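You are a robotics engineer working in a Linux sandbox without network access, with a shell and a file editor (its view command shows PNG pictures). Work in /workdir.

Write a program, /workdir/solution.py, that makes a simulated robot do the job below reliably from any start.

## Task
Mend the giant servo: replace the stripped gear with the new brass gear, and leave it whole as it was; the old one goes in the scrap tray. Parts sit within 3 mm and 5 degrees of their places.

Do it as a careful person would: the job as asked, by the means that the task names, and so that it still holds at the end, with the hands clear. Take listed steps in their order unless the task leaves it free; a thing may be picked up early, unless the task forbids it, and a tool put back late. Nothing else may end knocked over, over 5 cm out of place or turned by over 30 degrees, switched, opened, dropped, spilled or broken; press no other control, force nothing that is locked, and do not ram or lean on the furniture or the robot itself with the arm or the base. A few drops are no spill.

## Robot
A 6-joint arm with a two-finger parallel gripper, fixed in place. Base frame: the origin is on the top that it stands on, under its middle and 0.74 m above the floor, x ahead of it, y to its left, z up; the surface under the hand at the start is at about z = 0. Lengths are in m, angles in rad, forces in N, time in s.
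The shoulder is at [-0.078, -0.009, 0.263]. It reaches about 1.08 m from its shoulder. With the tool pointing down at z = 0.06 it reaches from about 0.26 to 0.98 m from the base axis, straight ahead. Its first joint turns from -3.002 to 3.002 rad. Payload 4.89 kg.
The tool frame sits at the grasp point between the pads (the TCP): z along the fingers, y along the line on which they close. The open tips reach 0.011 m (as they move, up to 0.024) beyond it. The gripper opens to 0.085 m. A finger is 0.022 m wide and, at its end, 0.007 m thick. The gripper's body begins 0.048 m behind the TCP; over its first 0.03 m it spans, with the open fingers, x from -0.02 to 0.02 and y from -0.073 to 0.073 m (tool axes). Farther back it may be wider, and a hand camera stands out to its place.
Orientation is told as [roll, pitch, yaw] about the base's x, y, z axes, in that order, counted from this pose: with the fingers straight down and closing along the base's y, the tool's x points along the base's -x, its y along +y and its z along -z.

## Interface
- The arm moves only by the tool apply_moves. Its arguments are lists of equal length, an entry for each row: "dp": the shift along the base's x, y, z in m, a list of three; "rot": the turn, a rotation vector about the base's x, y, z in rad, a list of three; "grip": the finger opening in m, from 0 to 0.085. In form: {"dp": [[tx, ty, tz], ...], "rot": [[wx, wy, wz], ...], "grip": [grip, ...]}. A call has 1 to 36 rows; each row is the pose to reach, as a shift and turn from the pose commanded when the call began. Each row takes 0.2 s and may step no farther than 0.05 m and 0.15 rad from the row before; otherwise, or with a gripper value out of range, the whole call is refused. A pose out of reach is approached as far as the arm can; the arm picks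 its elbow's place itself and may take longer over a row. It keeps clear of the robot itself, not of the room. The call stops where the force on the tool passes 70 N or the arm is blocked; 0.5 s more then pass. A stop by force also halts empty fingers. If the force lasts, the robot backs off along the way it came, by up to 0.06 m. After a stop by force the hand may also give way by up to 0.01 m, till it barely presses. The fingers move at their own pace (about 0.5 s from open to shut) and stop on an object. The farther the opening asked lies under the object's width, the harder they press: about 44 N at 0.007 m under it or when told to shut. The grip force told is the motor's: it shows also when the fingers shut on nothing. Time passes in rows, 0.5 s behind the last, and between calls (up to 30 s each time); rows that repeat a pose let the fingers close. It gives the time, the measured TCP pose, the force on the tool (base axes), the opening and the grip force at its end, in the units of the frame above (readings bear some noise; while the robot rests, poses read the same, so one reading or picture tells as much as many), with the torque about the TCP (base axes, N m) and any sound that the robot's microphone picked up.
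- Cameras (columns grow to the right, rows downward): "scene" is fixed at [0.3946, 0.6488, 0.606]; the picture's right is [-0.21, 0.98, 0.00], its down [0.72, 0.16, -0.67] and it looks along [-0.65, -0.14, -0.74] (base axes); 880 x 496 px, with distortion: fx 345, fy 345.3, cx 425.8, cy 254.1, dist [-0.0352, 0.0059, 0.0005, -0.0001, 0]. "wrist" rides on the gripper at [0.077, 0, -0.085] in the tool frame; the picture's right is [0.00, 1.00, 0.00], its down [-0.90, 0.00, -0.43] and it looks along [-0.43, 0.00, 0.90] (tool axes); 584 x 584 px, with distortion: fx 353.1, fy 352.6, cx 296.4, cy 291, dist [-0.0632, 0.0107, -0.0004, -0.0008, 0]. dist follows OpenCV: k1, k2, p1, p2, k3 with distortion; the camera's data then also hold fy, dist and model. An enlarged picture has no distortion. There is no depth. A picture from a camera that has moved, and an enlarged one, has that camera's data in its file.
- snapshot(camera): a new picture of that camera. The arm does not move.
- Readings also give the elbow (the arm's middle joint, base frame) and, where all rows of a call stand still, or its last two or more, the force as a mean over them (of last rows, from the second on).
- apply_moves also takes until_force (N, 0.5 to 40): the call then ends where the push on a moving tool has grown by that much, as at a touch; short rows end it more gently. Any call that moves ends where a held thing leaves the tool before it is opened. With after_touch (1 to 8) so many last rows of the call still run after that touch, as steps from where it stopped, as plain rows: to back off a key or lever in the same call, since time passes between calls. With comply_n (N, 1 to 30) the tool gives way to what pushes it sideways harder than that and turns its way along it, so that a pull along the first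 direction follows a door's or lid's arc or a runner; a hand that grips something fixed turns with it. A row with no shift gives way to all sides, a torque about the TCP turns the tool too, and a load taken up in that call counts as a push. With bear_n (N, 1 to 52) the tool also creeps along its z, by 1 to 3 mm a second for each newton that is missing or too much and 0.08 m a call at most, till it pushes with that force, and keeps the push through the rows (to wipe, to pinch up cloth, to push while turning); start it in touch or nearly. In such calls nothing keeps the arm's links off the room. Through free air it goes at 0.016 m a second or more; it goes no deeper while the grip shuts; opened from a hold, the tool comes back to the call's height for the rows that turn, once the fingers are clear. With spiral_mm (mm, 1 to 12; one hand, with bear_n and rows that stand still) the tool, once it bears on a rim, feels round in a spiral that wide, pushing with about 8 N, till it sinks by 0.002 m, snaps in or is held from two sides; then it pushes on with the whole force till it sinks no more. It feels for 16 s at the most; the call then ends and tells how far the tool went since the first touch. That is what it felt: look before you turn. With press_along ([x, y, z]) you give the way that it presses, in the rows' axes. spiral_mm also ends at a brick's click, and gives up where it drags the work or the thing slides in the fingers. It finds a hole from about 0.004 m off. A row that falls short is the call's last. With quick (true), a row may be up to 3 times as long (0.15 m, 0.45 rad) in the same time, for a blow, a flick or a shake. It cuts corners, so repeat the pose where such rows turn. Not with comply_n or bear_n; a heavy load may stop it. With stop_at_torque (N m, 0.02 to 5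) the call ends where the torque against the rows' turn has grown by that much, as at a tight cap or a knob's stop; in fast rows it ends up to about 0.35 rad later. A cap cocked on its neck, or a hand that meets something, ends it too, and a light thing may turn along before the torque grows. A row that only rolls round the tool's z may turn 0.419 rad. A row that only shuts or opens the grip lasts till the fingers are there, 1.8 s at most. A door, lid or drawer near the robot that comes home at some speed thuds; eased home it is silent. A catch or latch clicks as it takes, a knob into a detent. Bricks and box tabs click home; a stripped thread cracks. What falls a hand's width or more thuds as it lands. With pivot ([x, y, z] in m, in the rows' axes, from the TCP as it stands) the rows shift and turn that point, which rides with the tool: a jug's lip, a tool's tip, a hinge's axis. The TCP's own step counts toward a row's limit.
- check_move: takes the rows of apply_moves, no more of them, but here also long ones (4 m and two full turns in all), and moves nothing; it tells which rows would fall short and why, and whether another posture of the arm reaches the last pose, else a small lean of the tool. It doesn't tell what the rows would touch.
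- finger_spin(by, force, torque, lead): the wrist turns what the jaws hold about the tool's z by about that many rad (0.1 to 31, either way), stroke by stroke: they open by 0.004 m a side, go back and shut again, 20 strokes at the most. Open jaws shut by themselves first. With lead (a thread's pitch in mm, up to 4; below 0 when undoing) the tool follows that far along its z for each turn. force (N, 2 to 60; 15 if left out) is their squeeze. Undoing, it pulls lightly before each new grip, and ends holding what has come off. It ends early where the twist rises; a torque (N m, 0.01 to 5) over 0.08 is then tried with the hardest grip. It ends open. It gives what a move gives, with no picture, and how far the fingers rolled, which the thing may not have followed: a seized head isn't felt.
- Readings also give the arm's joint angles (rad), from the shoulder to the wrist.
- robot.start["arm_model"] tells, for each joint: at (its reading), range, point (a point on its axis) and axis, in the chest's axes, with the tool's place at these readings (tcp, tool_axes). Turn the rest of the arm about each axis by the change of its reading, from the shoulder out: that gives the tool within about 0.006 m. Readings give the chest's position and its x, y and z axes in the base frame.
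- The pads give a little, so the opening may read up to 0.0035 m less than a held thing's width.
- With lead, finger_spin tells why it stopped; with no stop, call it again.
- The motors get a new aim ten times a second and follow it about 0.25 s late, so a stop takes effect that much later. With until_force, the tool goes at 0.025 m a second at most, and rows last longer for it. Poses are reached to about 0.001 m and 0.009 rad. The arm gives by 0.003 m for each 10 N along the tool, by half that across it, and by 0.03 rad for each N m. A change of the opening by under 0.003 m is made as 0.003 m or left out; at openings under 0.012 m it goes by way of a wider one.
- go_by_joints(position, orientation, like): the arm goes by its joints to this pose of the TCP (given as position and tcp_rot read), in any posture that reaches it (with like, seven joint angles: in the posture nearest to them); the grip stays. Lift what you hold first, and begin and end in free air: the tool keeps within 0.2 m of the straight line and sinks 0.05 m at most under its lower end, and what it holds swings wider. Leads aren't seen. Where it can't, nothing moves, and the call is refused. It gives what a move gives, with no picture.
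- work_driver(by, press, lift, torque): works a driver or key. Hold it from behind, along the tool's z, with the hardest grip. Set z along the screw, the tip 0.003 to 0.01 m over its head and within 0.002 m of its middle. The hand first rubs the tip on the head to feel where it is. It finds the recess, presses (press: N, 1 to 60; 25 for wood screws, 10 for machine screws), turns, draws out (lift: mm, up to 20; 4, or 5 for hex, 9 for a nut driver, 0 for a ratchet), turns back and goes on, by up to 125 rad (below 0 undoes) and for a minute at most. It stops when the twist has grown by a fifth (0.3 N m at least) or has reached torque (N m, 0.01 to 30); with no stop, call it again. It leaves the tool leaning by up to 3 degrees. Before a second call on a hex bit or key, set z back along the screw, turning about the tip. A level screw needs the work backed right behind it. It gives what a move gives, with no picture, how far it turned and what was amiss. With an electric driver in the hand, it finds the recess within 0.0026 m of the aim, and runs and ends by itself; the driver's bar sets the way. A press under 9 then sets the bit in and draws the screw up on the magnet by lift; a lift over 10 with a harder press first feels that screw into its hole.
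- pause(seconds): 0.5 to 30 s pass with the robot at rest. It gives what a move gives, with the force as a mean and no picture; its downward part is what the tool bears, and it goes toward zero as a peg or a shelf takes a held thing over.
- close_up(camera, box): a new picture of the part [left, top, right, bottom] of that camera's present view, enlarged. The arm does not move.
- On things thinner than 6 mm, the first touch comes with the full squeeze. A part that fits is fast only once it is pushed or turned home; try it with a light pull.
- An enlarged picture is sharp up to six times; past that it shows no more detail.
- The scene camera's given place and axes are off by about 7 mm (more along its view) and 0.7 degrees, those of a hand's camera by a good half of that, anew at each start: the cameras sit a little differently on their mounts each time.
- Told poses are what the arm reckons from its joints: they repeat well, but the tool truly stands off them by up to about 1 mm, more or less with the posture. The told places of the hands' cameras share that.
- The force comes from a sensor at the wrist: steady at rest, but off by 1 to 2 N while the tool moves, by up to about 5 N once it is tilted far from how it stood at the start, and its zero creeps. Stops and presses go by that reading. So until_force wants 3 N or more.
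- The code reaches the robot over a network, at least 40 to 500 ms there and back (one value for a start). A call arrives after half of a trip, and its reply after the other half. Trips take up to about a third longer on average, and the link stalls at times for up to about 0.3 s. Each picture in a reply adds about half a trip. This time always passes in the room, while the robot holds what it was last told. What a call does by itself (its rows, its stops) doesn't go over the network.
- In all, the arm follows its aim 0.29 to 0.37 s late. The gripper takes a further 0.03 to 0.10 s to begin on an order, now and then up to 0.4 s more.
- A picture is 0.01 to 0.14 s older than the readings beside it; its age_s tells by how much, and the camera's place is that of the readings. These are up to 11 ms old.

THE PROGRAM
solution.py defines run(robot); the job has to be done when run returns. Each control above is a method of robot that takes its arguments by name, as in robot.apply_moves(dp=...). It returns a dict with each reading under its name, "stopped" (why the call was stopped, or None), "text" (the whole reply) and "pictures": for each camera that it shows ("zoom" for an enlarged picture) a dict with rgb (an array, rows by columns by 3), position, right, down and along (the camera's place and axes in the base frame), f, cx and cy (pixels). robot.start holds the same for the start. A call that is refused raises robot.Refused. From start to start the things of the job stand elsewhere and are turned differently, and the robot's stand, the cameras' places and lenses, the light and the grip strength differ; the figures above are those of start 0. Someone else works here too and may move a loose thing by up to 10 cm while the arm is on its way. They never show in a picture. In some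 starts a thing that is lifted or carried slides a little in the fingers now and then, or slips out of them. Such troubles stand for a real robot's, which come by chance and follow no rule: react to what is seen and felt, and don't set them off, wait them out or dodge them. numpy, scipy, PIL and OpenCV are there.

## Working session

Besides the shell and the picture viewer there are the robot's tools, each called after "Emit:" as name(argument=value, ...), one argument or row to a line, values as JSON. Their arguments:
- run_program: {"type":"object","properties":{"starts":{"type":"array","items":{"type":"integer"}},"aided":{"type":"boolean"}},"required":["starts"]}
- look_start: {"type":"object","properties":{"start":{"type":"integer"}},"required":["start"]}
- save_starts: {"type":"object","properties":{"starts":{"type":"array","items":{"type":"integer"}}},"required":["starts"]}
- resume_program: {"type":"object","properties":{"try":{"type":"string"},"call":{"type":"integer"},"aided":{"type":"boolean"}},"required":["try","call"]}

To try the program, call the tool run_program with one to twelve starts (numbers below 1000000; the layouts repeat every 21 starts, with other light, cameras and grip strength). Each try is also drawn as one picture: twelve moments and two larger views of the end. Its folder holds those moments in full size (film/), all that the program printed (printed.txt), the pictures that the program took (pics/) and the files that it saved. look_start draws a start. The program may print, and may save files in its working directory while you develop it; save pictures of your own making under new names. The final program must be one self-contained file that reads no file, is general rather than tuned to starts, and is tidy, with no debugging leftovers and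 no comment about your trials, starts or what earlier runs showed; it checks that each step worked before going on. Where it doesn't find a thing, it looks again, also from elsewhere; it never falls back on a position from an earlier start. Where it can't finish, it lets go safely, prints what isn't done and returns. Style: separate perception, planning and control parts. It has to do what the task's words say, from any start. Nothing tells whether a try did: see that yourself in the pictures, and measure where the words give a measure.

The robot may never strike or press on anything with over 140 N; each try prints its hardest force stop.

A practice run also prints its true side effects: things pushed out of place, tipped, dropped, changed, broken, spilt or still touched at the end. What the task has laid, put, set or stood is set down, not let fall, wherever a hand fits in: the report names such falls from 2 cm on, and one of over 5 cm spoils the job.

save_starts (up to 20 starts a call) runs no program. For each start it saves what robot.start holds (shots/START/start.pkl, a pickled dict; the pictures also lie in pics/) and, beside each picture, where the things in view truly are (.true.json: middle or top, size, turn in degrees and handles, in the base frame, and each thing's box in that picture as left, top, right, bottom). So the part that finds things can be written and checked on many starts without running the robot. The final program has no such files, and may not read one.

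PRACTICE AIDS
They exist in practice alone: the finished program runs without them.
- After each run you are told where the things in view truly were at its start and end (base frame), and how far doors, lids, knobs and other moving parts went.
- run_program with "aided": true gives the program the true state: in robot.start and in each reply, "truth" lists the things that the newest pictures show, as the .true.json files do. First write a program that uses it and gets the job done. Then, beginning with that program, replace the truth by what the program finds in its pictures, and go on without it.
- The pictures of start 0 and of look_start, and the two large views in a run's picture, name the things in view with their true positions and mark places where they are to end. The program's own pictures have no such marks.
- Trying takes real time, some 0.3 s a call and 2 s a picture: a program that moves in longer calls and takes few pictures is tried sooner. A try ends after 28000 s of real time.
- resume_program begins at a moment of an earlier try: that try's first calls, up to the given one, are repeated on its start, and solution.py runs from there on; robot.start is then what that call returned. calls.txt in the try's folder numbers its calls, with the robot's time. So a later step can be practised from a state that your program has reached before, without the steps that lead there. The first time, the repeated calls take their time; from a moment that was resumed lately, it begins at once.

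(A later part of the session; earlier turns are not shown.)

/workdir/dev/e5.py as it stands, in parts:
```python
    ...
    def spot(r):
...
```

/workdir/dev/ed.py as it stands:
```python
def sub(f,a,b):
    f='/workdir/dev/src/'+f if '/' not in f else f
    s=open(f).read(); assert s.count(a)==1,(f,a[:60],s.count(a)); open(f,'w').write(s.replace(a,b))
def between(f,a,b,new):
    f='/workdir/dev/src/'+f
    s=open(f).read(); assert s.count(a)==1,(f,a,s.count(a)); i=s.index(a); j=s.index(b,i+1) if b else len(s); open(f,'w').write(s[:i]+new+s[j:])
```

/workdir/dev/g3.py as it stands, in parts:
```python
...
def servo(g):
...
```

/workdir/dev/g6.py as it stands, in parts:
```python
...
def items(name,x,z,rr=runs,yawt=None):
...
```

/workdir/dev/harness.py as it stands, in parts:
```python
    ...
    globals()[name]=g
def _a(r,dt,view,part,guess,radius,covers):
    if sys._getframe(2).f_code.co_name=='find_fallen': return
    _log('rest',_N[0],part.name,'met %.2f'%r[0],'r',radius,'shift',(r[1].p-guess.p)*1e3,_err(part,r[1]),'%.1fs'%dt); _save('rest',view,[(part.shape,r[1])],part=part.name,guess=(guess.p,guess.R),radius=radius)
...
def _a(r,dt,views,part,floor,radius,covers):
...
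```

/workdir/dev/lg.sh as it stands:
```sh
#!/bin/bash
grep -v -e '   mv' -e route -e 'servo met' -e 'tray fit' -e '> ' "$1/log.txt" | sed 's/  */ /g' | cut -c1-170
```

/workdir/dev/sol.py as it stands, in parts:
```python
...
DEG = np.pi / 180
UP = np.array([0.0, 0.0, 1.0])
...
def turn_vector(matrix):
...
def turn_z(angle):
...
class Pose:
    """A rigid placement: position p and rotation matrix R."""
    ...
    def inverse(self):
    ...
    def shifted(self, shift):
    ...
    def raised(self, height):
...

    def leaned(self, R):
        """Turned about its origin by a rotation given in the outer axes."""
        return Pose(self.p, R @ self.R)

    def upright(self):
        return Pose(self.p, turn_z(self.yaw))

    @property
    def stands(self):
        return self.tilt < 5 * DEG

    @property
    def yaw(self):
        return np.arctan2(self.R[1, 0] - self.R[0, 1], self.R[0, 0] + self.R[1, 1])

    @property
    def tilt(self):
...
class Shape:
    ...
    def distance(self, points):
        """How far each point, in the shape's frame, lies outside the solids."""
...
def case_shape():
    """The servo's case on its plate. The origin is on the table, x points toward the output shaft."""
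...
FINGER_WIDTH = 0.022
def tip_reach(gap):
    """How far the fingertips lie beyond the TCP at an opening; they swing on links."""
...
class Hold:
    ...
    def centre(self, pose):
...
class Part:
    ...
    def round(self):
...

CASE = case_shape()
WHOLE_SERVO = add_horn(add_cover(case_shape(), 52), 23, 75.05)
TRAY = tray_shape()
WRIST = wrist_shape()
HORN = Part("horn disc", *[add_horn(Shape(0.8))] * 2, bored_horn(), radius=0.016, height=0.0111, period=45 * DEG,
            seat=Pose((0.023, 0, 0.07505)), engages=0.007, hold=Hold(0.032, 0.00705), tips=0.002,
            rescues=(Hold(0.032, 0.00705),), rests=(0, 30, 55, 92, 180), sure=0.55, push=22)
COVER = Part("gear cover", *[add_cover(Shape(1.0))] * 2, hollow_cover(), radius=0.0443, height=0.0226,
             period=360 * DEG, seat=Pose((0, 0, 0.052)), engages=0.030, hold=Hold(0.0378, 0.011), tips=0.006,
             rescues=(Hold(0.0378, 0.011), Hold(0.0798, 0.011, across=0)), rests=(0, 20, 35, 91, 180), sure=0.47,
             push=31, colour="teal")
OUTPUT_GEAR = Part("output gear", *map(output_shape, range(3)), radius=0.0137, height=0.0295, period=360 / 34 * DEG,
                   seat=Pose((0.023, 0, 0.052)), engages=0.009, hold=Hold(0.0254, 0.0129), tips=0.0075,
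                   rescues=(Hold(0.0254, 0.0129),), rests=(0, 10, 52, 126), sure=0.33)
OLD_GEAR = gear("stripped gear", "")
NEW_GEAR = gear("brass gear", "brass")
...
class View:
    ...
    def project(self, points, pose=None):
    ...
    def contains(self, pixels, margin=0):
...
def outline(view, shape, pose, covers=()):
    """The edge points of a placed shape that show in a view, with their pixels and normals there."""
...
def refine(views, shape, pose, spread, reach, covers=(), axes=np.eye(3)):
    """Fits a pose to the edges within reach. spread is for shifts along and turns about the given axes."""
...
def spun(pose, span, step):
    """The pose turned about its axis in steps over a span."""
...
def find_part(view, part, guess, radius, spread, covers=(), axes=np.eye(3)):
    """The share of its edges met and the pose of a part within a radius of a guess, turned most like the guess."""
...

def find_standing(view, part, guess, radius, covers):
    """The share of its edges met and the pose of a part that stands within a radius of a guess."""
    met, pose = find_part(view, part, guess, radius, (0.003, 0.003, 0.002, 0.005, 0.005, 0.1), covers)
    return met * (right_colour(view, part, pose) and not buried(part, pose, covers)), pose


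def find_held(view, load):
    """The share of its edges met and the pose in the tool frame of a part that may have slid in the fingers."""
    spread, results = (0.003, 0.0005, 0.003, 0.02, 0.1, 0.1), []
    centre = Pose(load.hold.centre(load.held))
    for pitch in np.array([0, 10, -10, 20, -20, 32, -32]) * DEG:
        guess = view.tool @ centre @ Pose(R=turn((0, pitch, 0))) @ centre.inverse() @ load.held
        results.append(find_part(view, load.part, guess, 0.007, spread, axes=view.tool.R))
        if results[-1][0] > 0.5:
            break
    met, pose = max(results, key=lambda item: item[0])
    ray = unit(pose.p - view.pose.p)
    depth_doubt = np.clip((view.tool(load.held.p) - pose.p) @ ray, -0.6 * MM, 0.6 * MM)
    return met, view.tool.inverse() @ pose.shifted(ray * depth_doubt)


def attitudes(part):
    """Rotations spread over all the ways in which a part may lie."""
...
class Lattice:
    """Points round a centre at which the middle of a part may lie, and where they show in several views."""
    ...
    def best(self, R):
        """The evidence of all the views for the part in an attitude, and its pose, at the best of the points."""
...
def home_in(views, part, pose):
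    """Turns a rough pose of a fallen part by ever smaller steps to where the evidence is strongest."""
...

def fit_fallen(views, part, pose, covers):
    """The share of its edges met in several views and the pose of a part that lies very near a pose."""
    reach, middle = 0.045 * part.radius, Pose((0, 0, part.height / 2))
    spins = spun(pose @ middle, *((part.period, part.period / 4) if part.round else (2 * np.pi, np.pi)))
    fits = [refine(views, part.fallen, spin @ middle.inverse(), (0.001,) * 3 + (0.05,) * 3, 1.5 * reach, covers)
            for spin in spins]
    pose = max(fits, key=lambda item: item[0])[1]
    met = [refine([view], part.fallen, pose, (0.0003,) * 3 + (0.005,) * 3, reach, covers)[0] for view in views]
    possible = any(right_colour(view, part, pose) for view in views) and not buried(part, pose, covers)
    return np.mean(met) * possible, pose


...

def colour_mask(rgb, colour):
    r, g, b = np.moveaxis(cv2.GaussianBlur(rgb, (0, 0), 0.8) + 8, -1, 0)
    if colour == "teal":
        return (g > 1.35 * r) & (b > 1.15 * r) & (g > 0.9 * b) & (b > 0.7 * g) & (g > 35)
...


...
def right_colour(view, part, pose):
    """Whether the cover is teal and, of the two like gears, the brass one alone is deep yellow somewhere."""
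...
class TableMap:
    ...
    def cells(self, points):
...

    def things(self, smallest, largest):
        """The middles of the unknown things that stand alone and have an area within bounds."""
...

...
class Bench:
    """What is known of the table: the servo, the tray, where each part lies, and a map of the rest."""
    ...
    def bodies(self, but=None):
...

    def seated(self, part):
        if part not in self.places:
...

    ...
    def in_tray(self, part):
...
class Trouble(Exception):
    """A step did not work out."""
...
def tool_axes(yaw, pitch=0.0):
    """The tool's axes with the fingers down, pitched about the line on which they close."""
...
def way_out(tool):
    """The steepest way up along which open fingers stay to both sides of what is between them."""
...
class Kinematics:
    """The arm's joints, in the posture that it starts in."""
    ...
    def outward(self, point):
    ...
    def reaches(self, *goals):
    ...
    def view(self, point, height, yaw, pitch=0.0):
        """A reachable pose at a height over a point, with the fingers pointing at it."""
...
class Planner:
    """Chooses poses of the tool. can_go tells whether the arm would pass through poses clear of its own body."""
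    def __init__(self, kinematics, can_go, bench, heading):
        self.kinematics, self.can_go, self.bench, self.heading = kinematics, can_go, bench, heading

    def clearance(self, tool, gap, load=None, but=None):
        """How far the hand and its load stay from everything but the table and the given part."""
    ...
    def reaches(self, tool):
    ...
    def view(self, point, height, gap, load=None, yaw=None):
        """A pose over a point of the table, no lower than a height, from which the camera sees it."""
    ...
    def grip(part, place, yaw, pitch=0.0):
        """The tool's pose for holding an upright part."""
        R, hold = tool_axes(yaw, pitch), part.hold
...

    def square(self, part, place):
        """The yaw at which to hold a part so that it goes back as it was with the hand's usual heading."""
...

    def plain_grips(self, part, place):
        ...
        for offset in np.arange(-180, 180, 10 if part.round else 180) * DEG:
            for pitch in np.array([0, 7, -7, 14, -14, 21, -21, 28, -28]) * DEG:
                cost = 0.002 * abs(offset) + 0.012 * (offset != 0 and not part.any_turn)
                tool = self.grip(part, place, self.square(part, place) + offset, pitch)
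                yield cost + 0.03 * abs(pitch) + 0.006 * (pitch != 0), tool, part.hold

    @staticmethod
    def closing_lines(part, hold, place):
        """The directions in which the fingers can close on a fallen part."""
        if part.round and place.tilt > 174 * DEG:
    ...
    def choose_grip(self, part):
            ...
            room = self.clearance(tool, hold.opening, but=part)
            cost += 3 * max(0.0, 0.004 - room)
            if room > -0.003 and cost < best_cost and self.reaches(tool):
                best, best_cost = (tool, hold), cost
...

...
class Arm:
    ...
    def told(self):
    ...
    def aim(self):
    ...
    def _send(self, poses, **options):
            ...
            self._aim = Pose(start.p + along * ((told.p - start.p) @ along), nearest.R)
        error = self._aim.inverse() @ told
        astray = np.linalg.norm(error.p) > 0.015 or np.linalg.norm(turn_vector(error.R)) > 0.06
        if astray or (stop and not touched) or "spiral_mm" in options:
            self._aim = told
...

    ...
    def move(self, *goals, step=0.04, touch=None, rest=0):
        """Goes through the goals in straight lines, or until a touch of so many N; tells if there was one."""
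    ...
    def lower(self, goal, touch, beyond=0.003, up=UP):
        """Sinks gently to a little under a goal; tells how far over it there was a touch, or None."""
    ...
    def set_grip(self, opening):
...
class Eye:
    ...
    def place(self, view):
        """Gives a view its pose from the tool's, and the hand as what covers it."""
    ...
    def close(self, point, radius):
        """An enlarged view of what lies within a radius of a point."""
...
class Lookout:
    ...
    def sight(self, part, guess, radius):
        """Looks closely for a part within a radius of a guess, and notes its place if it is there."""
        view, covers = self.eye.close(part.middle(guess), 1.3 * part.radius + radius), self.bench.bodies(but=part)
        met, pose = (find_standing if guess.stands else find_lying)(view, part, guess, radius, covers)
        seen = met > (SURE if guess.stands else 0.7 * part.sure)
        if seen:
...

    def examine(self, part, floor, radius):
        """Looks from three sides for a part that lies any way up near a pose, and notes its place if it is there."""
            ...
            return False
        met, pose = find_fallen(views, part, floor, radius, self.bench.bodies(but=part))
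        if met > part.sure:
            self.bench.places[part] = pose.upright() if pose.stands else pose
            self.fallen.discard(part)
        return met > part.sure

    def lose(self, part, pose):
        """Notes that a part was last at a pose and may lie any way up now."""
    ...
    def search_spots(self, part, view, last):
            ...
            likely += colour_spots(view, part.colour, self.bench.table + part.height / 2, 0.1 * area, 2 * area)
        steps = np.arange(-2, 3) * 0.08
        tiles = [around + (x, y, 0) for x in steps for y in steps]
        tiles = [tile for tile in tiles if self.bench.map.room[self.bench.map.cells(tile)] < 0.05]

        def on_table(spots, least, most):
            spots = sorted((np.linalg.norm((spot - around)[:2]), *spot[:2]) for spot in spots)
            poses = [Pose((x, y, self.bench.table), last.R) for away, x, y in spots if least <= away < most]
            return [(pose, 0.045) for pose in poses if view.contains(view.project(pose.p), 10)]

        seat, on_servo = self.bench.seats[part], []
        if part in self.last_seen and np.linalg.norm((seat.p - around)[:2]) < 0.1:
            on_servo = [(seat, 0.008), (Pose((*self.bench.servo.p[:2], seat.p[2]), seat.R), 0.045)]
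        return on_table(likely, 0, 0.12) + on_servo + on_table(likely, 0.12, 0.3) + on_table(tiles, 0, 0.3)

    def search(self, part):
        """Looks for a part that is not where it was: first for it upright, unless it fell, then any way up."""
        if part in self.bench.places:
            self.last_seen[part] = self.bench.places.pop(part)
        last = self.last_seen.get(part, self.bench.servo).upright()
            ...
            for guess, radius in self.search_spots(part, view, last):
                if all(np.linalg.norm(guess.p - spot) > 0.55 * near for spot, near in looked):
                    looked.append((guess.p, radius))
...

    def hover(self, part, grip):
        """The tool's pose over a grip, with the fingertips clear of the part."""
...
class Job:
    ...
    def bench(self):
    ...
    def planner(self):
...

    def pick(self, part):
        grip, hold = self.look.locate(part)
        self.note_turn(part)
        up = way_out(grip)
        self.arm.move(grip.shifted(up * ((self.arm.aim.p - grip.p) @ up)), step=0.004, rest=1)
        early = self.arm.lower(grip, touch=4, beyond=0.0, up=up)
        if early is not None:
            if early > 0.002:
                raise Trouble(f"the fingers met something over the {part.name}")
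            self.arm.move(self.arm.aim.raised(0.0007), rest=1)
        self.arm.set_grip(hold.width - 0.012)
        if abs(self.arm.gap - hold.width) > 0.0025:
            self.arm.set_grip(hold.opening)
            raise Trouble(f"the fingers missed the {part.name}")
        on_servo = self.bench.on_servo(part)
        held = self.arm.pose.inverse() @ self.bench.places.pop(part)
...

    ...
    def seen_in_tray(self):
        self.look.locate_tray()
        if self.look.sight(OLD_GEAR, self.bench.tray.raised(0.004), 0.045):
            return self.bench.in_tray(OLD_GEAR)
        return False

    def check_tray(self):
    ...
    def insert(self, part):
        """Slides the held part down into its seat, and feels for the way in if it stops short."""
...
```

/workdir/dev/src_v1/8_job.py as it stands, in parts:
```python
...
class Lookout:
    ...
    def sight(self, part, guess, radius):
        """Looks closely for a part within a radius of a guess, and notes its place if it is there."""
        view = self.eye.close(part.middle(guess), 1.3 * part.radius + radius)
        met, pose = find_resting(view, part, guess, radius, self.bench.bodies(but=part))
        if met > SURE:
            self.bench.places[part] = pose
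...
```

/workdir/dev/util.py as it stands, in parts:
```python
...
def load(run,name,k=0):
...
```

```bash
cd /workdir/runs/018_start17; python3 /workdir/dev/mont.py /tmp/m.png 4 380 224_wide.jpg 224_map.jpg 225_wide.jpg 225_map.jpg 202_rest.jpg ../018_start1/481_rest.jpg 185_rest.jpg ../018_start111/150_fal1.jpg
```

```text
(no output)
```

View /tmp/m.png

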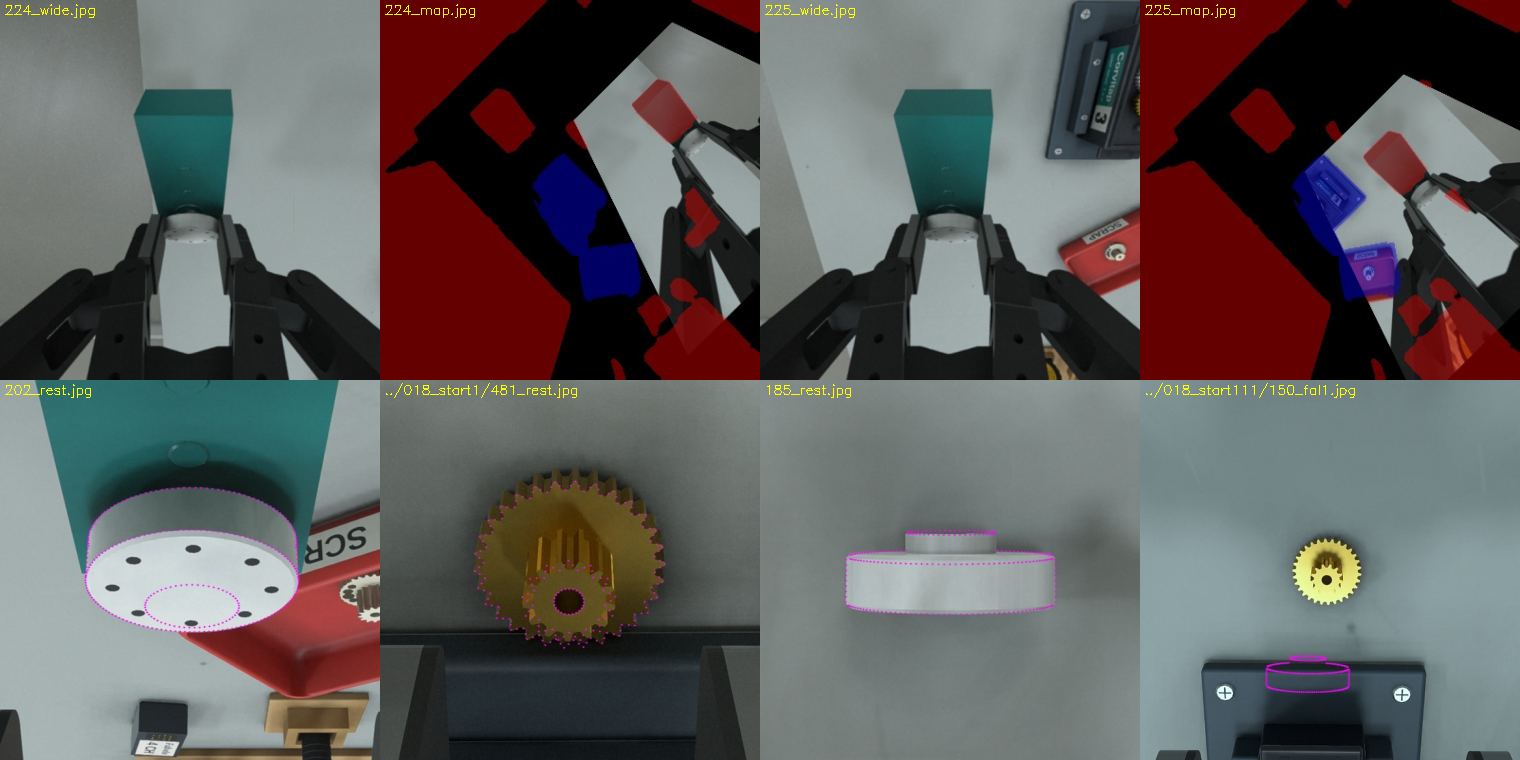

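```bash
cd /workdir/dev; cat > /tmp/e.py <<'EOF'
import sys; sys.path.insert(0,'/workdir/dev')
from ed import *
D='5_detect.py'
between(D,'def find_standing(','def find_held(','''def find_standing(view, part, guess, radius, bench):
    """The share of its edges met and the pose of a part that stands within a radius of a guess."""
    met, pose = find_part(view, part, guess, radius, (0.003, 0.003, 0.002, 0.005, 0.005, 0.1), bench.bodies(but=part))
    return met * (right_colour(view, part, pose) and bench.admits(part, pose)), pose


''')
between(D,'def fit_fallen(','def colour_mask(','''def fit_fallen(views, part, pose, bench):
    """The share of its edges met in several views and the pose of a part that lies very near a pose."""
    reach, middle, covers = 0.045 * part.radius, Pose((0, 0, part.height / 2)), bench.bodies(but=part)
    spins = spun(pose @ middle, *((part.period, part.period / 4) if part.round else (2 * np.pi, np.pi)))
    fits = [refine(views, part.fallen, spin @ middle.inverse(), (0.001,) * 3 + (0.05,) * 3, 1.5 * reach, covers)
            for spin in spins]
    pose = max(fits, key=lambda item: item[0])[1]
    met = [refine([view], part.fallen, pose, (0.0003,) * 3 + (0.005,) * 3, reach, covers)[0] for view in views]
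    return np.mean(met) * (any(right_colour(view, part, pose) for view in views) and bench.admits(part, pose)), pose


def find_lying(view, part, guess, radius, bench):
    """The share of its edges met and the pose of a part that lies as guessed, but for a shift within a radius."""
    lattice = Lattice([view], part, part.middle(guess), radius, 0.0, 0.045 * part.radius)
    return fit_fallen([view], part, lattice.best(guess.R)[1], bench)


def find_fallen(views, part, floor, radius, bench):
    """The share of its edges met and the pose of a part that lies any way up within a radius of a pose."""
    lattice = Lattice(views, part, floor.p + UP * (0.006 + 0.45 * part.radius), radius, 0.005 + 0.5 * part.radius,
                      (0.045 if part.round else 0.08) * part.radius)
    starts = []
    for _, pose in sorted(map(lattice.best, attitudes(part)), key=lambda item: -item[0]):
        if len(starts) < 10 and all(pose.R[:, 2] @ other.R[:, 2] < np.cos(25 * DEG) or np.linalg.norm(
                part.middle(pose) - part.middle(other)) > part.radius / 2 for other in starts):
            starts.append(pose)
    poses = [home_in(views, part, pose) for pose in starts] + [find_standing(views[-1], part, floor, radius, bench)[1]]
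    return max((fit_fallen(views, part, pose, bench) for pose in poses),
               key=lambda fit: fit[0] * np.sqrt(sum(len(outline(view, part.fallen, fit[1])[0]) for view in views)))


''')
sub(D,'''    def seated(self, part):''','''    def admits(self, part, pose):
        """Whether a part can lie so: borne by something, sunk in nothing and not just where a like part is."""
        skin = pose(part.fallen.surface)
        gap = min(skin[:, 2].min() - self.table,
                  *(shape.distance(place.inverse()(skin)).min() for shape, place in self.bodies(but=part)))
        others = [self.servo(IDLER)] + [other.middle(place) for other, place in self.places.items()
                                        if other.round and other is not part]
        alone = not part.round or np.linalg.norm(others - part.middle(pose), axis=1).min() > 0.007
        return alone and -0.004 < gap < 0.006

    def seated(self, part):''')
sub(D,'''    def things(self, smallest, largest):''','''    def shows_something(self, point):
        return self.depth[self.cells(point)] > -0.005

    def things(self, smallest, largest):''')
sub('3_models.py','CASE = case_shape()\n','CASE = case_shape()\nIDLER = (-0.011, 0, 0.059)      # the middle of the gear that stays in the case\n')
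P='6_plan.py'
sub(P,'''self.kinematics, self.can_go, self.bench, self.heading = kinematics, can_go, bench, heading
''','''self.kinematics, self.can_go, self.bench, self.heading = kinematics, can_go, bench, heading
        self.failed_grips = []
''')
sub(P,'''                cost = 0.002 * abs(offset) + 0.012 * (offset != 0 and not part.any_turn)
                tool = self.grip(part, place, self.square(part, place) + offset, pitch)
                yield cost + 0.03 * abs(pitch) + 0.006 * (pitch != 0), tool, part.hold
''','''                cost = 0.002 * abs(offset) + 0.012 * (offset != 0 and not part.any_turn)
                tool = self.grip(part, place, self.square(part, place) + offset, pitch)
                yield cost + 0.03 * abs(pitch) + 0.008 * (pitch != 0), tool, part.hold
                if pitch == 0:
                    for aside in (-0.005, 0.005):
                        yield cost + 0.003, tool @ Pose((aside, 0, 0)), part.hold
''')
sub(P,'''            cost += 3 * max(0.0, 0.004 - room)
''','''            cost += 3 * max(0.0, 0.005 - room) + 0.02 * sum(tool.near(other) for other in self.failed_grips)
''')
sub('1_geo.py','''    @property
    def stands(self):''','''    def near(self, other, shift=0.003, angle=15 * DEG):
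        error = self.inverse() @ other
        return np.linalg.norm(error.p) < shift and np.linalg.norm(turn_vector(error.R)) < angle

    @property
    def stands(self):''')
sub('7_control.py','''        error = self._aim.inverse() @ told
        astray = np.linalg.norm(error.p) > 0.015 or np.linalg.norm(turn_vector(error.R)) > 0.06
''','''        astray = not told.near(self._aim, 0.015, 0.06)
''')
J='8_job.py'
sub(J,'''        view, covers = self.eye.close(part.middle(guess), 1.3 * part.radius + radius), self.bench.bodies(but=part)
        met, pose = (find_standing if guess.stands else find_lying)(view, part, guess, radius, covers)
''','''        view = self.eye.close(part.middle(guess), 1.3 * part.radius + radius)
        met, pose = (find_standing if guess.stands else find_lying)(view, part, guess, radius, self.bench)
''')
sub(J,'''        met, pose = find_fallen(views, part, floor, radius, self.bench.bodies(but=part))
        if met > part.sure:
            self.bench.places[part] = pose.upright() if pose.stands else pose
            self.fallen.discard(part)
        return met > part.sure
''','''        met, pose = find_fallen(views, part, floor, radius, self.bench)
        seen = met > part.sure * (0.85 if self.bench.map.shows_something(part.middle(pose)) else 1.0)
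        if seen:
            self.bench.places[part] = pose.upright() if pose.stands else pose
            self.fallen.discard(part)
        return seen
''')
between(J,'''        steps = np.arange(-2, 3) * 0.08''','''    def search(self, part):''','''        steps = np.arange(-2, 3) * 0.08
        tiles = [around + (x, y, 0) for x in steps for y in steps]
        tiles = [around] + [tile for tile in tiles if self.bench.map.room[self.bench.map.cells(tile)] < 0.05]

        def on_table(spots, least, most, radius):
            spots = sorted((np.linalg.norm((spot - around)[:2]), *spot[:2]) for spot in spots)
            poses = [Pose((x, y, self.bench.table), last.R) for away, x, y in spots if least <= away < most]
            return [(pose, radius) for pose in poses if view.contains(view.project(pose.p), 10)]

        seat, tray, known = self.bench.seats[part], self.bench.tray, []
        if part in self.last_seen and np.linalg.norm((seat.p - around)[:2]) < 0.1:
            known += [(seat, 0.008), (Pose((*self.bench.servo.p[:2], seat.p[2]), seat.R), 0.045)]
        if part in self.last_seen and tray and np.linalg.norm(tray.p - around) < 0.12:
            known += [(tray.raised(0.004), 0.05)]
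        near, far = on_table(likely, 0, 0.12, 0.03), on_table(likely, 0.12, 0.3, 0.03)
        return near + known + far + on_table(tiles, 0, 0.3, 0.045)

''')
sub(J,'''                if all(np.linalg.norm(guess.p - spot) > 0.55 * near for spot, near in looked):''','''                if all(np.linalg.norm(guess.p - spot) > 0.55 * span or span < radius for spot, span in looked):''')
sub(J,'''        early = self.arm.lower(grip, touch=4, beyond=0.0, up=up)
        if early is not None:
            if early > 0.002:
                raise Trouble(f"the fingers met something over the {part.name}")
            self.arm.move(self.arm.aim.raised(0.0007), rest=1)
        self.arm.set_grip(hold.width - 0.012)
        if abs(self.arm.gap - hold.width) > 0.0025:
            self.arm.set_grip(hold.opening)
            raise Trouble(f"the fingers missed the {part.name}")
''','''        if not self.close_on(grip, hold):
            self.planner.failed_grips.append(grip)
            self.arm.set_grip(hold.opening)
            self.arm.move(self.look.hover(part, self.arm.aim), step=0.005, touch=30)
            if not self.bench.places[part].stands:
                self.look.lose(part, self.bench.places[part])
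            raise Trouble(f"the fingers did not get hold of the {part.name}")
''')
sub(J,'''        up = way_out(grip)
        self.arm.move(grip.shifted(up * ((self.arm.aim.p - grip.p) @ up)), step=0.004, rest=1)
''','')
sub(J,'''    def pick(self, part):''','''    def close_on(self, grip, hold):
        """Goes down to a grip and shuts the fingers; tells whether they hold something of the right width."""
        up = way_out(grip)
        self.arm.move(grip.shifted(up * ((self.arm.aim.p - grip.p) @ up)), step=0.004, rest=1)
        early = self.arm.lower(grip, touch=4, beyond=0.0, up=up)
        if early is not None:
            if early > 0.002:
                return False
            self.arm.move(self.arm.aim.raised(0.0007), rest=1)
        self.arm.set_grip(hold.width - 0.012)
        return abs(self.arm.gap - hold.width) < 0.0025

    def pick(self, part):''')
sub('/workdir/dev/harness.py',"def _a(r,dt,view,part,guess,radius,covers):","def _a(r,dt,view,part,guess,radius,bench):")
EOF
python3 /tmp/e.py; ./build.sh harness.py; python3 -c "import sol"; python3 - <<'EOF'
import sys; sys.path.insert(0,'/workdir/dev')
from sol import *
b=Bench(Pose((0.5,0,0),turn_z(0.3)))
for dz in (-0.0015,0,0.0015):
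    b=Bench(Pose((0.5,0,0),turn_z(0.3)))
    r=[]
    for p in (HORN,COVER,OUTPUT_GEAR,OLD_GEAR):
        r.append(b.admits(p,b.seats[p].raised(dz).shifted((0.001,0.001,0)))); b.places.pop(p)
    print(dz,r,b.admits(NEW_GEAR,b.seats[NEW_GEAR].raised(dz)),b.admits(NEW_GEAR,b.servo@Pose((-0.011,0,0.0564))))
EOF
ls /workdir/runs/018_start17/156* /workdir/runs/018_start17/159*
```

```text
-0.0015 [np.True_, np.True_, np.True_, np.True_] True False
0 [np.True_, np.True_, np.True_, np.True_] True False
0.0015 [np.True_, np.True_, np.True_, np.True_] True False
/workdir/runs/018_start17/156_rest.jpg
/workdir/runs/018_start17/156_rest.pkl
/workdir/runs/018_start17/159_rest.jpg
/workdir/runs/018_start17/159_rest.pkl
```

Emit:
run_program(
  starts=[111,107,17,1],
  aided=true,
)

```text
start 111: the program ran to its end; ended at 320 s after 220 calls; force stops 0; side effects: none; picture: runs/019_start111/film.png
truly, at the start (base frame, m): new brass gear middle [0.698, -0.472, -0.054], turned 41.0 degrees; gear cover middle [0.693, -0.57, 0.003], turned -90.0 degrees; horn disc middle [0.693, -0.593, 0.021], turned -90.0 degrees; scrap tray top [0.572, -0.713, -0.056], turned -75.0 degrees
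truly, at the end (base frame, m): gear cover middle [0.693, -0.57, 0.003], turned -90.0 degrees; horn disc middle [0.693, -0.593, 0.021], turned -89.0 degrees; stripped gear middle [0.572, -0.711, -0.05], turned -90.0 degrees; scrap tray top [0.572, -0.713, -0.056], turned -75.0 degrees; servo leaflet middle [0.911, -0.452, 0.073], turned -105.0 degrees; scrap tray middle [0.572, -0.713, -0.049], turned -75.0 degrees; rover aerial middle [0.745, -0.877, -0.016], turned -90.0 degrees; aerial block middle [0.745, -0.877, -0.053], turned -90.0 degrees; rover receiver middle [0.673, -0.883, -0.052], turned -100.0 degrees; rover wheel middle [0.69, -0.955, -0.028], turned 113.0 degrees
The servo is mended and the stripped gear is in the scrap tray.
t 319.9 pics 50 cpu 29

start 107: the program ran to its end; ended at 219 s after 163 calls; force stops 0; side effects: none; picture: runs/019_start107/film.png
truly, at the start (base frame, m): new brass gear middle [0.777, -0.653, -0.054], turned 177.0 degrees; gear cover middle [0.693, -0.57, 0.003], turned -90.0 degrees; horn disc middle [0.693, -0.593, 0.021], turned -90.0 degrees; scrap tray top [0.595, -0.714, -0.056], turned -127.0 degrees
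truly, at the end (base frame, m): new brass gear middle [0.818, -0.707, -0.054], turned 180.0 degrees; output gear middle [0.664, -0.451, -0.045], turned -90.0 degrees; gear cover middle [0.584, -0.45, -0.049], turned -90.0 degrees; horn disc middle [0.584, -0.551, -0.054], turned -90.0 degrees; stripped gear middle [0.596, -0.713, -0.05], turned -90.0 degrees; scrap tray top [0.595, -0.714, -0.056], turned -127.0 degrees; scrap tray middle [0.595, -0.714, -0.049], turned -127.0 degrees; servo leaflet middle [0.969, -0.61, 0.073], turned -103.0 degrees; rover aerial middle [0.745, -0.877, -0.016], turned -90.0 degrees; aerial block middle [0.745, -0.877, -0.053], turned -90.0 degrees; rover receiver middle [0.673, -0.883, -0.052], turned -100.0 degrees; rover wheel middle [0.69, -0.955, -0.028], turned 113.0 degrees
Trying again, since there is no way to grip the brass gear.
Trying again, since there is no way to grip the brass gear.
Trying again, since there is no way to grip the brass gear.
Trying again, since there is no way to grip the brass gear.
Trying again, since there is no way to grip the brass gear.
Trying again, since there is no way to grip the brass gear.
Stopped, since there is no way to grip the brass gear. Not done: fit the brass gear; put back the output gear; put back the gear cover; put back the horn disc; see that the stripped gear is still in the tray.
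t 218.6 pics 47 cpu 42

start 17: the program ran to its end; ended at 419 s after 241 calls; force stops 0; side effects: none; picture: runs/019_start17/film.png
truly, at the start (base frame, m): new brass gear middle [0.094, 0.634, -0.054], turned 162.0 degrees; gear cover middle [0.054, 0.752, 0.003], turned 45.0 degrees; horn disc middle [0.071, 0.768, 0.021], turned 45.0 degrees; scrap tray top [0.137, 0.916, -0.056], turned -10.0 degrees
truly, at the end (base frame, m): gear cover middle [0.054, 0.752, 0.003], turned 45.0 degrees; horn disc middle [0.071, 0.768, 0.021], turned 46.0 degrees; stripped gear middle [0.137, 0.916, -0.05], turned 45.0 degrees; scrap tray top [0.137, 0.916, -0.056], turned -10.0 degrees; scrap tray middle [0.137, 0.916, -0.049], turned -10.0 degrees; servo leaflet middle [-0.16, 0.911, 0.073], turned 47.0 degrees; rover aerial middle [0.235, 1.006, -0.016], turned 45.0 degrees; aerial block middle [0.235, 1.006, -0.053], turned 45.0 degrees; rover receiver middle [0.29, 0.959, -0.052], turned 35.0 degrees; rover wheel middle [0.329, 1.022, -0.028], turned -112.0 degrees
Trying again, since the brass gear slipped out of the fingers.
The servo is mended and the stripped gear is in the scrap tray.
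t 418.4 pics 56 cpu 42

start 1: the program ran to its end; ended at 328 s after 216 calls; force stops 0; side effects: none; picture: runs/019_start1/film.png
truly, at the start (base frame, m): new brass gear middle [0.505, -0.003, 0.006], turned 10.0 degrees; gear cover middle [0.52, -0.057, 0.063], turned 0.0 degrees; horn disc middle [0.543, -0.057, 0.081], turned 0.0 degrees; scrap tray top [0.651, 0.003, 0.004], turned -83.0 degrees; servo leaflet middle [0.51, 0.215, 0.133], turned -3.0 degrees
truly, at the end (base frame, m): gear cover middle [0.52, -0.057, 0.063], turned 0.0 degrees; horn disc middle [0.543, -0.056, 0.081], turned 0.0 degrees; stripped gear middle [0.651, 0.002, 0.01], turned 0.0 degrees; scrap tray top [0.651, 0.003, 0.004], turned -83.0 degrees; scrap tray middle [0.651, 0.003, 0.011], turned -83.0 degrees; servo leaflet middle [0.51, 0.215, 0.133], turned -3.0 degrees; rover aerial middle [0.827, -0.005, 0.044], turned 0.0 degrees; aerial block middle [0.827, -0.005, 0.007], turned 0.0 degrees; rover receiver middle [0.833, -0.077, 0.008], turned -10.0 degrees; rover wheel middle [0.905, -0.06, 0.032], turned -157.0 degrees
The servo is mended and the stripped gear is in the scrap tray.
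t 327.9 pics 49 cpu 31
```

```bash
cd /workdir; dev/lg.sh runs/019_start107 | cut -c1-190 | tail -n +17 | head -14; ls runs | grep 107; grep -h 'choose_grip\|TRUTHMOVED' runs/012_start107/log.txt | cut -c1-150; grep -n -A22 'def choose_grip' dev/src_v1/6_plan.py
```

```text
 124.3 = choose_grip (0, 0, 0.0097) 0.0s
 129.8 rest 20 stripped gear met 0.69 r 0.008 shift [-0.31 -0.02 -0.52] err [ 0.02 -0.38 -0.87] yaw -0.7 tilt 0.2/0 0.5s
 143.8 held 23 stripped gear met 0.61 shift [ 0.05 -0.56 0.02] turn -0.5 tilt 0.5 err [ 0.7 -0.04 -0.29] yaw -1.1 tilt 0.3/0 0.3s
 143.8 = into_tray (array([ 0.18, -0.5 , 33.59]), 0, 0) 0.0s
 158.7 rest 25 stripped gear met 0.78 r 0.045 shift [ 1.02 -0.02 -0.13] err [-0.16 0.24 0.16] yaw -0.9 tilt 0.1/0 0.6s
 163.1 rest 27 brass gear met 0.00 r 0.03 shift [ 0.4 -18.09 -0. ] err [-83.34 -84.36 0.25] yaw 2.4 tilt 0.0/0 0.3s
 163.1 rest 28 brass gear met 0.77 r 0.03 shift [ 1.35 -1.98 -0.2 ] err [1.44 0.31 0.05] yaw -1.0 tilt 0.1/0 0.5s
 167.7 rest 30 brass gear met 0.86 r 0.02 shift [-0.01 1.27 -0.39] err [ 0.17 0.28 -0.35] yaw -1.0 tilt 0.2/0 0.7s
 167.7 = choose_grip (30, -14, 0.0097) 1.2s
 177.0 rest 31 brass gear met 0.00 r 0.008 shift [ 5.09 -8.08 0.8 ] err [-45.37 -36.12 0.46] yaw 0.3 tilt 0.2/0 0.6s
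 180.8 rest 33 brass gear met 0.74 r 0.03 shift [ 1.59 -2.86 -1.09] err [ 2.5 -0.21 -0.84] yaw -0.9 tilt 0.1/0 0.6s
 185.1 rest 35 brass gear met 0.78 r 0.02 shift [0.18 1.35 0.4 ] err [ 1.17 -0.06 -0.44] yaw -0.7 tilt 0.3/0 0.7s
 185.1 TROUBLE there is no way to grip the brass gear [([0.818, -0.707, -0.054], 0)] [ 782.9 -677. 73.4]
 189.8 rest 37 brass gear met 0.77 r 0.02 shift [-0. -0.01 0.52] err [ 1.18 -0.07 0.08] yaw -0.7 tilt 0.3/0 0.7s
013_start107
015_start107
018_start107
019_start107
151:    def choose_grip(self, part):
152-        """The yaw and pitch of the plainest grip on a part that the arm reaches and that has room."""
153-        place = self.bench.places[part]
154-        square = self.square(part, place)
155-        if self.bench.seated(part):
156-            return square, 0.0
157-        offsets = np.arange(-180, 180, 10 if part.round else 180) * DEG
158-        options = sorted((0.002 * abs(offset) + 0.012 * (offset != 0 and not part.any_turn)
159-                          + 0.03 * abs(pitch) + 0.006 * (pitch != 0), square + offset, pitch)
160-                         for offset in offsets for pitch in np.array([0, 7, -7, 14, -14, 21, -21, 28, -28]) * DEG)
161-        best, best_cost = None, np.inf
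162-        for cost, yaw, pitch in options:
163-            if cost >= best_cost:
164-                break
165-            tool = self.grip(part, place, yaw, pitch)
166-            room = self.clearance(tool, part.opening, but=part)
167-            cost += 3 * max(0.0, 0.004 - room)
168-            if room > -0.003 and cost < best_cost and self.kinematics.reaches(tool, self.carrying(tool)):
169-                best, best_cost = (yaw, pitch), cost
170-        if best is None:
171-            raise Trouble(f"no way to grip the {part.name}")
172-        return best
173-grep: runs/012_start107/log.txt: No such file or directory
```

Emit:
save_starts(
  starts=[107],
)

```text
shots/107: start.pkl, pics/000_scene.true.json, pics/000_wrist.true.json
```

```bash
cd /workdir/dev; python3 - <<'EOF'
import pickle
from sol import *
np.set_printoptions(precision=3,suppress=True)
s=pickle.load(open('/workdir/shots/107/start.pkl','rb'))
k=Kinematics(s); print(k.points,k.low,k.high,k.at,s['chest position'])
place=Pose((0.818,-0.707,-0.06))
out=k.outward(place.p); a=np.arctan2(out[1],out[0]); print('out',a/DEG)
for off in (0,180,20,200):
    row=[]
    for pitch in range(-56,57,7):
        t=Planner.grip(NEW_GEAR,place,a+off*DEG,pitch*DEG)
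        c=Pose((*t.p[:2],-0.06+0.135),t.R)
        row.append('%d:%s%s'%(pitch,'+' if k.reaches(t) else '-','+' if k.reaches(c) else '-'))
    print(off,*row)
EOF
cd /workdir/runs/019_start107; python3 /workdir/dev/mont.py /tmp/m.png 3 480 036_wide.jpg 036_map.jpg 032_wide.jpg
```

```text
[[ 0.06   0.     0.263]
 [ 0.182  0.064  0.263]
 [ 0.097 -0.055  0.683]
 [ 0.247 -0.341  0.462]
 [ 0.36  -0.282  0.462]
 [ 0.407 -0.371  0.362]] [-2.767 -1.458  0.235 -0.952 -2.767 -2.854] [2.767 1.755 2.662 4.565 2.767 2.854] [-1.087  0.155  2.015  2.173  1.567 -1.086] [0.0, 0.0001, 0.2629]
out -43.010250019683156
0 -56:++ -49:++ -42:++ -35:++ -28:-- -21:-- -14:-- -7:-- 0:-- 7:-- 14:-- 21:-- 28:-- 35:-- 42:-- 49:-- 56:--
180 -56:-- -49:-- -42:-- -35:-- -28:-- -21:-- -14:-- -7:-- 0:-- 7:-- 14:-- 21:-- 28:-- 35:-- 42:-- 49:-- 56:--
20 -56:++ -49:++ -42:++ -35:++ -28:-- -21:-- -14:-- -7:-- 0:-- 7:-- 14:-- 21:-- 28:-- 35:-- 42:-- 49:-- 56:--
200 -56:-- -49:-- -42:-- -35:-- -28:-- -21:-- -14:-- -7:-- 0:-- 7:-- 14:-- 21:-- 28:-- 35:++ 42:++ 49:++ 56:++
```

View /tmp/m.png

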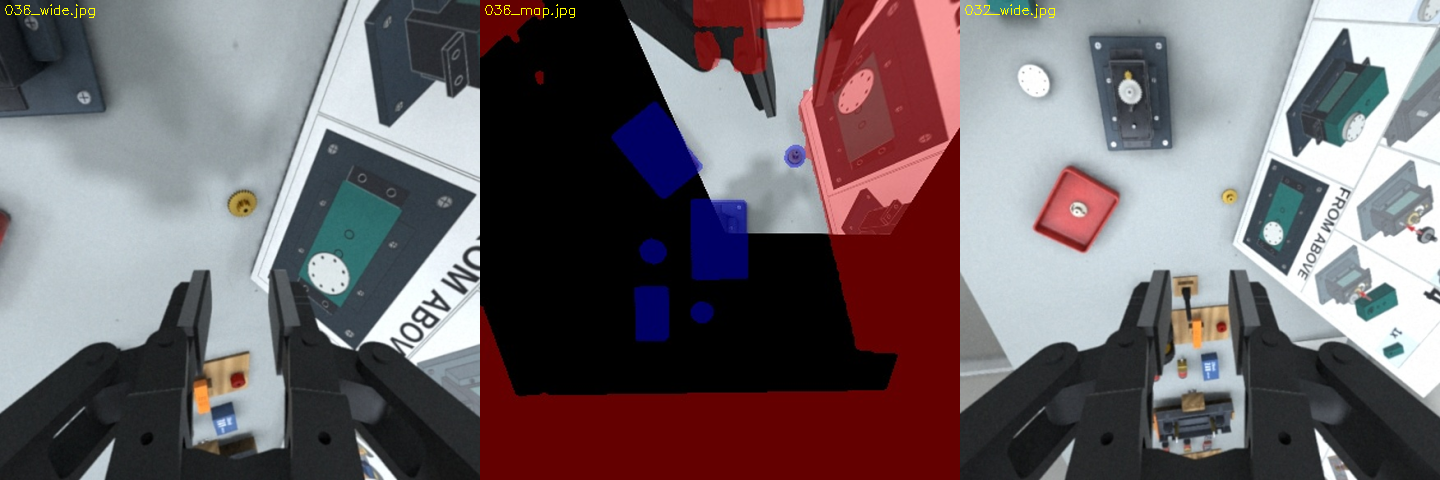

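```bash
cd /workdir/dev; cat > /tmp/e.py <<'EOF'
import sys; sys.path.insert(0,'/workdir/dev')
from ed import *
P='6_plan.py'
between(P,'''        """The tool's pose for holding an upright part."""''','''    def square(self''','''        """The tool's pose for holding an upright part; the more it is pitched, the nearer to the pads' low corner."""
        R, hold, slope = tool_axes(yaw, pitch), part.hold, max(abs(np.sin(pitch)), 1e-6)
        to_corner = np.clip((hold.height - part.tips - 0.0015) / slope, 0.003, FINGER_WIDTH / 2)
        to_tips = (hold.height - part.tips - to_corner * slope) / np.cos(pitch)
        on_pad = ((to_corner - FINGER_WIDTH / 2) * np.sign(R[2, 0]), 0, tip_reach(hold.width) - to_tips)
        return Pose(hold.centre(place) - R @ on_pad, R)

''')
sub(P,"np.array([0, 7, -7, 14, -14, 21, -21, 28, -28]) * DEG:","np.arange(-35, 50, 7) * DEG:")
sub('8_job.py','''        if self.look.sight(OLD_GEAR, self.bench.tray.raised(0.004), 0.045):
            return self.bench.in_tray(OLD_GEAR)
        return False
''','''        floor = self.bench.tray.raised(0.004)
        seen = self.look.sight(OLD_GEAR, floor, 0.045) or self.look.examine(OLD_GEAR, floor, 0.045)
        return seen and self.bench.in_tray(OLD_GEAR)
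''')
EOF
python3 /tmp/e.py; ./build.sh harness.py; python3 - <<'EOF'
from sol import *
np.set_printoptions(precision=1,suppress=True)
for part in (NEW_GEAR,HORN):
  for p in (-35,-14,0,7,28,49):
    t=Planner.grip(part,Pose(),0,p*DEG); tip=tip_reach(part.hold.width)
    print(part.name,p,(t([[-0.011,0,tip],[0.011,0,tip]])[:,[0,2]]*1e3).ravel(), 'cam',(t(WRIST.surface)[:,2].min()*1e3).round())
EOF
```

```text
brass gear -35 [16.3 18.1 -1.7  5.5] cam 36.0
brass gear -14 [16.7 10.8 -4.6  5.5] cam 82.0
brass gear 0 [ 11.    5.5 -11.    5.5] cam 108.0
brass gear 7 [ 10.    5.5 -11.8   8.2] cam 103.0
brass gear 28 [  1.9   5.5 -17.5  15.8] cam 80.0
brass gear 49 [  1.4   5.5 -13.   22.1] cam 46.0
horn disc -35 [14.  14.6 -4.   2. ] cam 32.0
horn disc -14 [ 11.3   7.3 -10.1   2. ] cam 78.0
horn disc 0 [ 11.   2. -11.   2.] cam 103.0
horn disc 7 [ 10.5   2.  -11.4   4.7] cam 98.0
horn disc 28 [  5.9   2.  -13.5  12.3] cam 76.0
horn disc 49 [  1.4   2.  -13.1  18.6] cam 42.0
```

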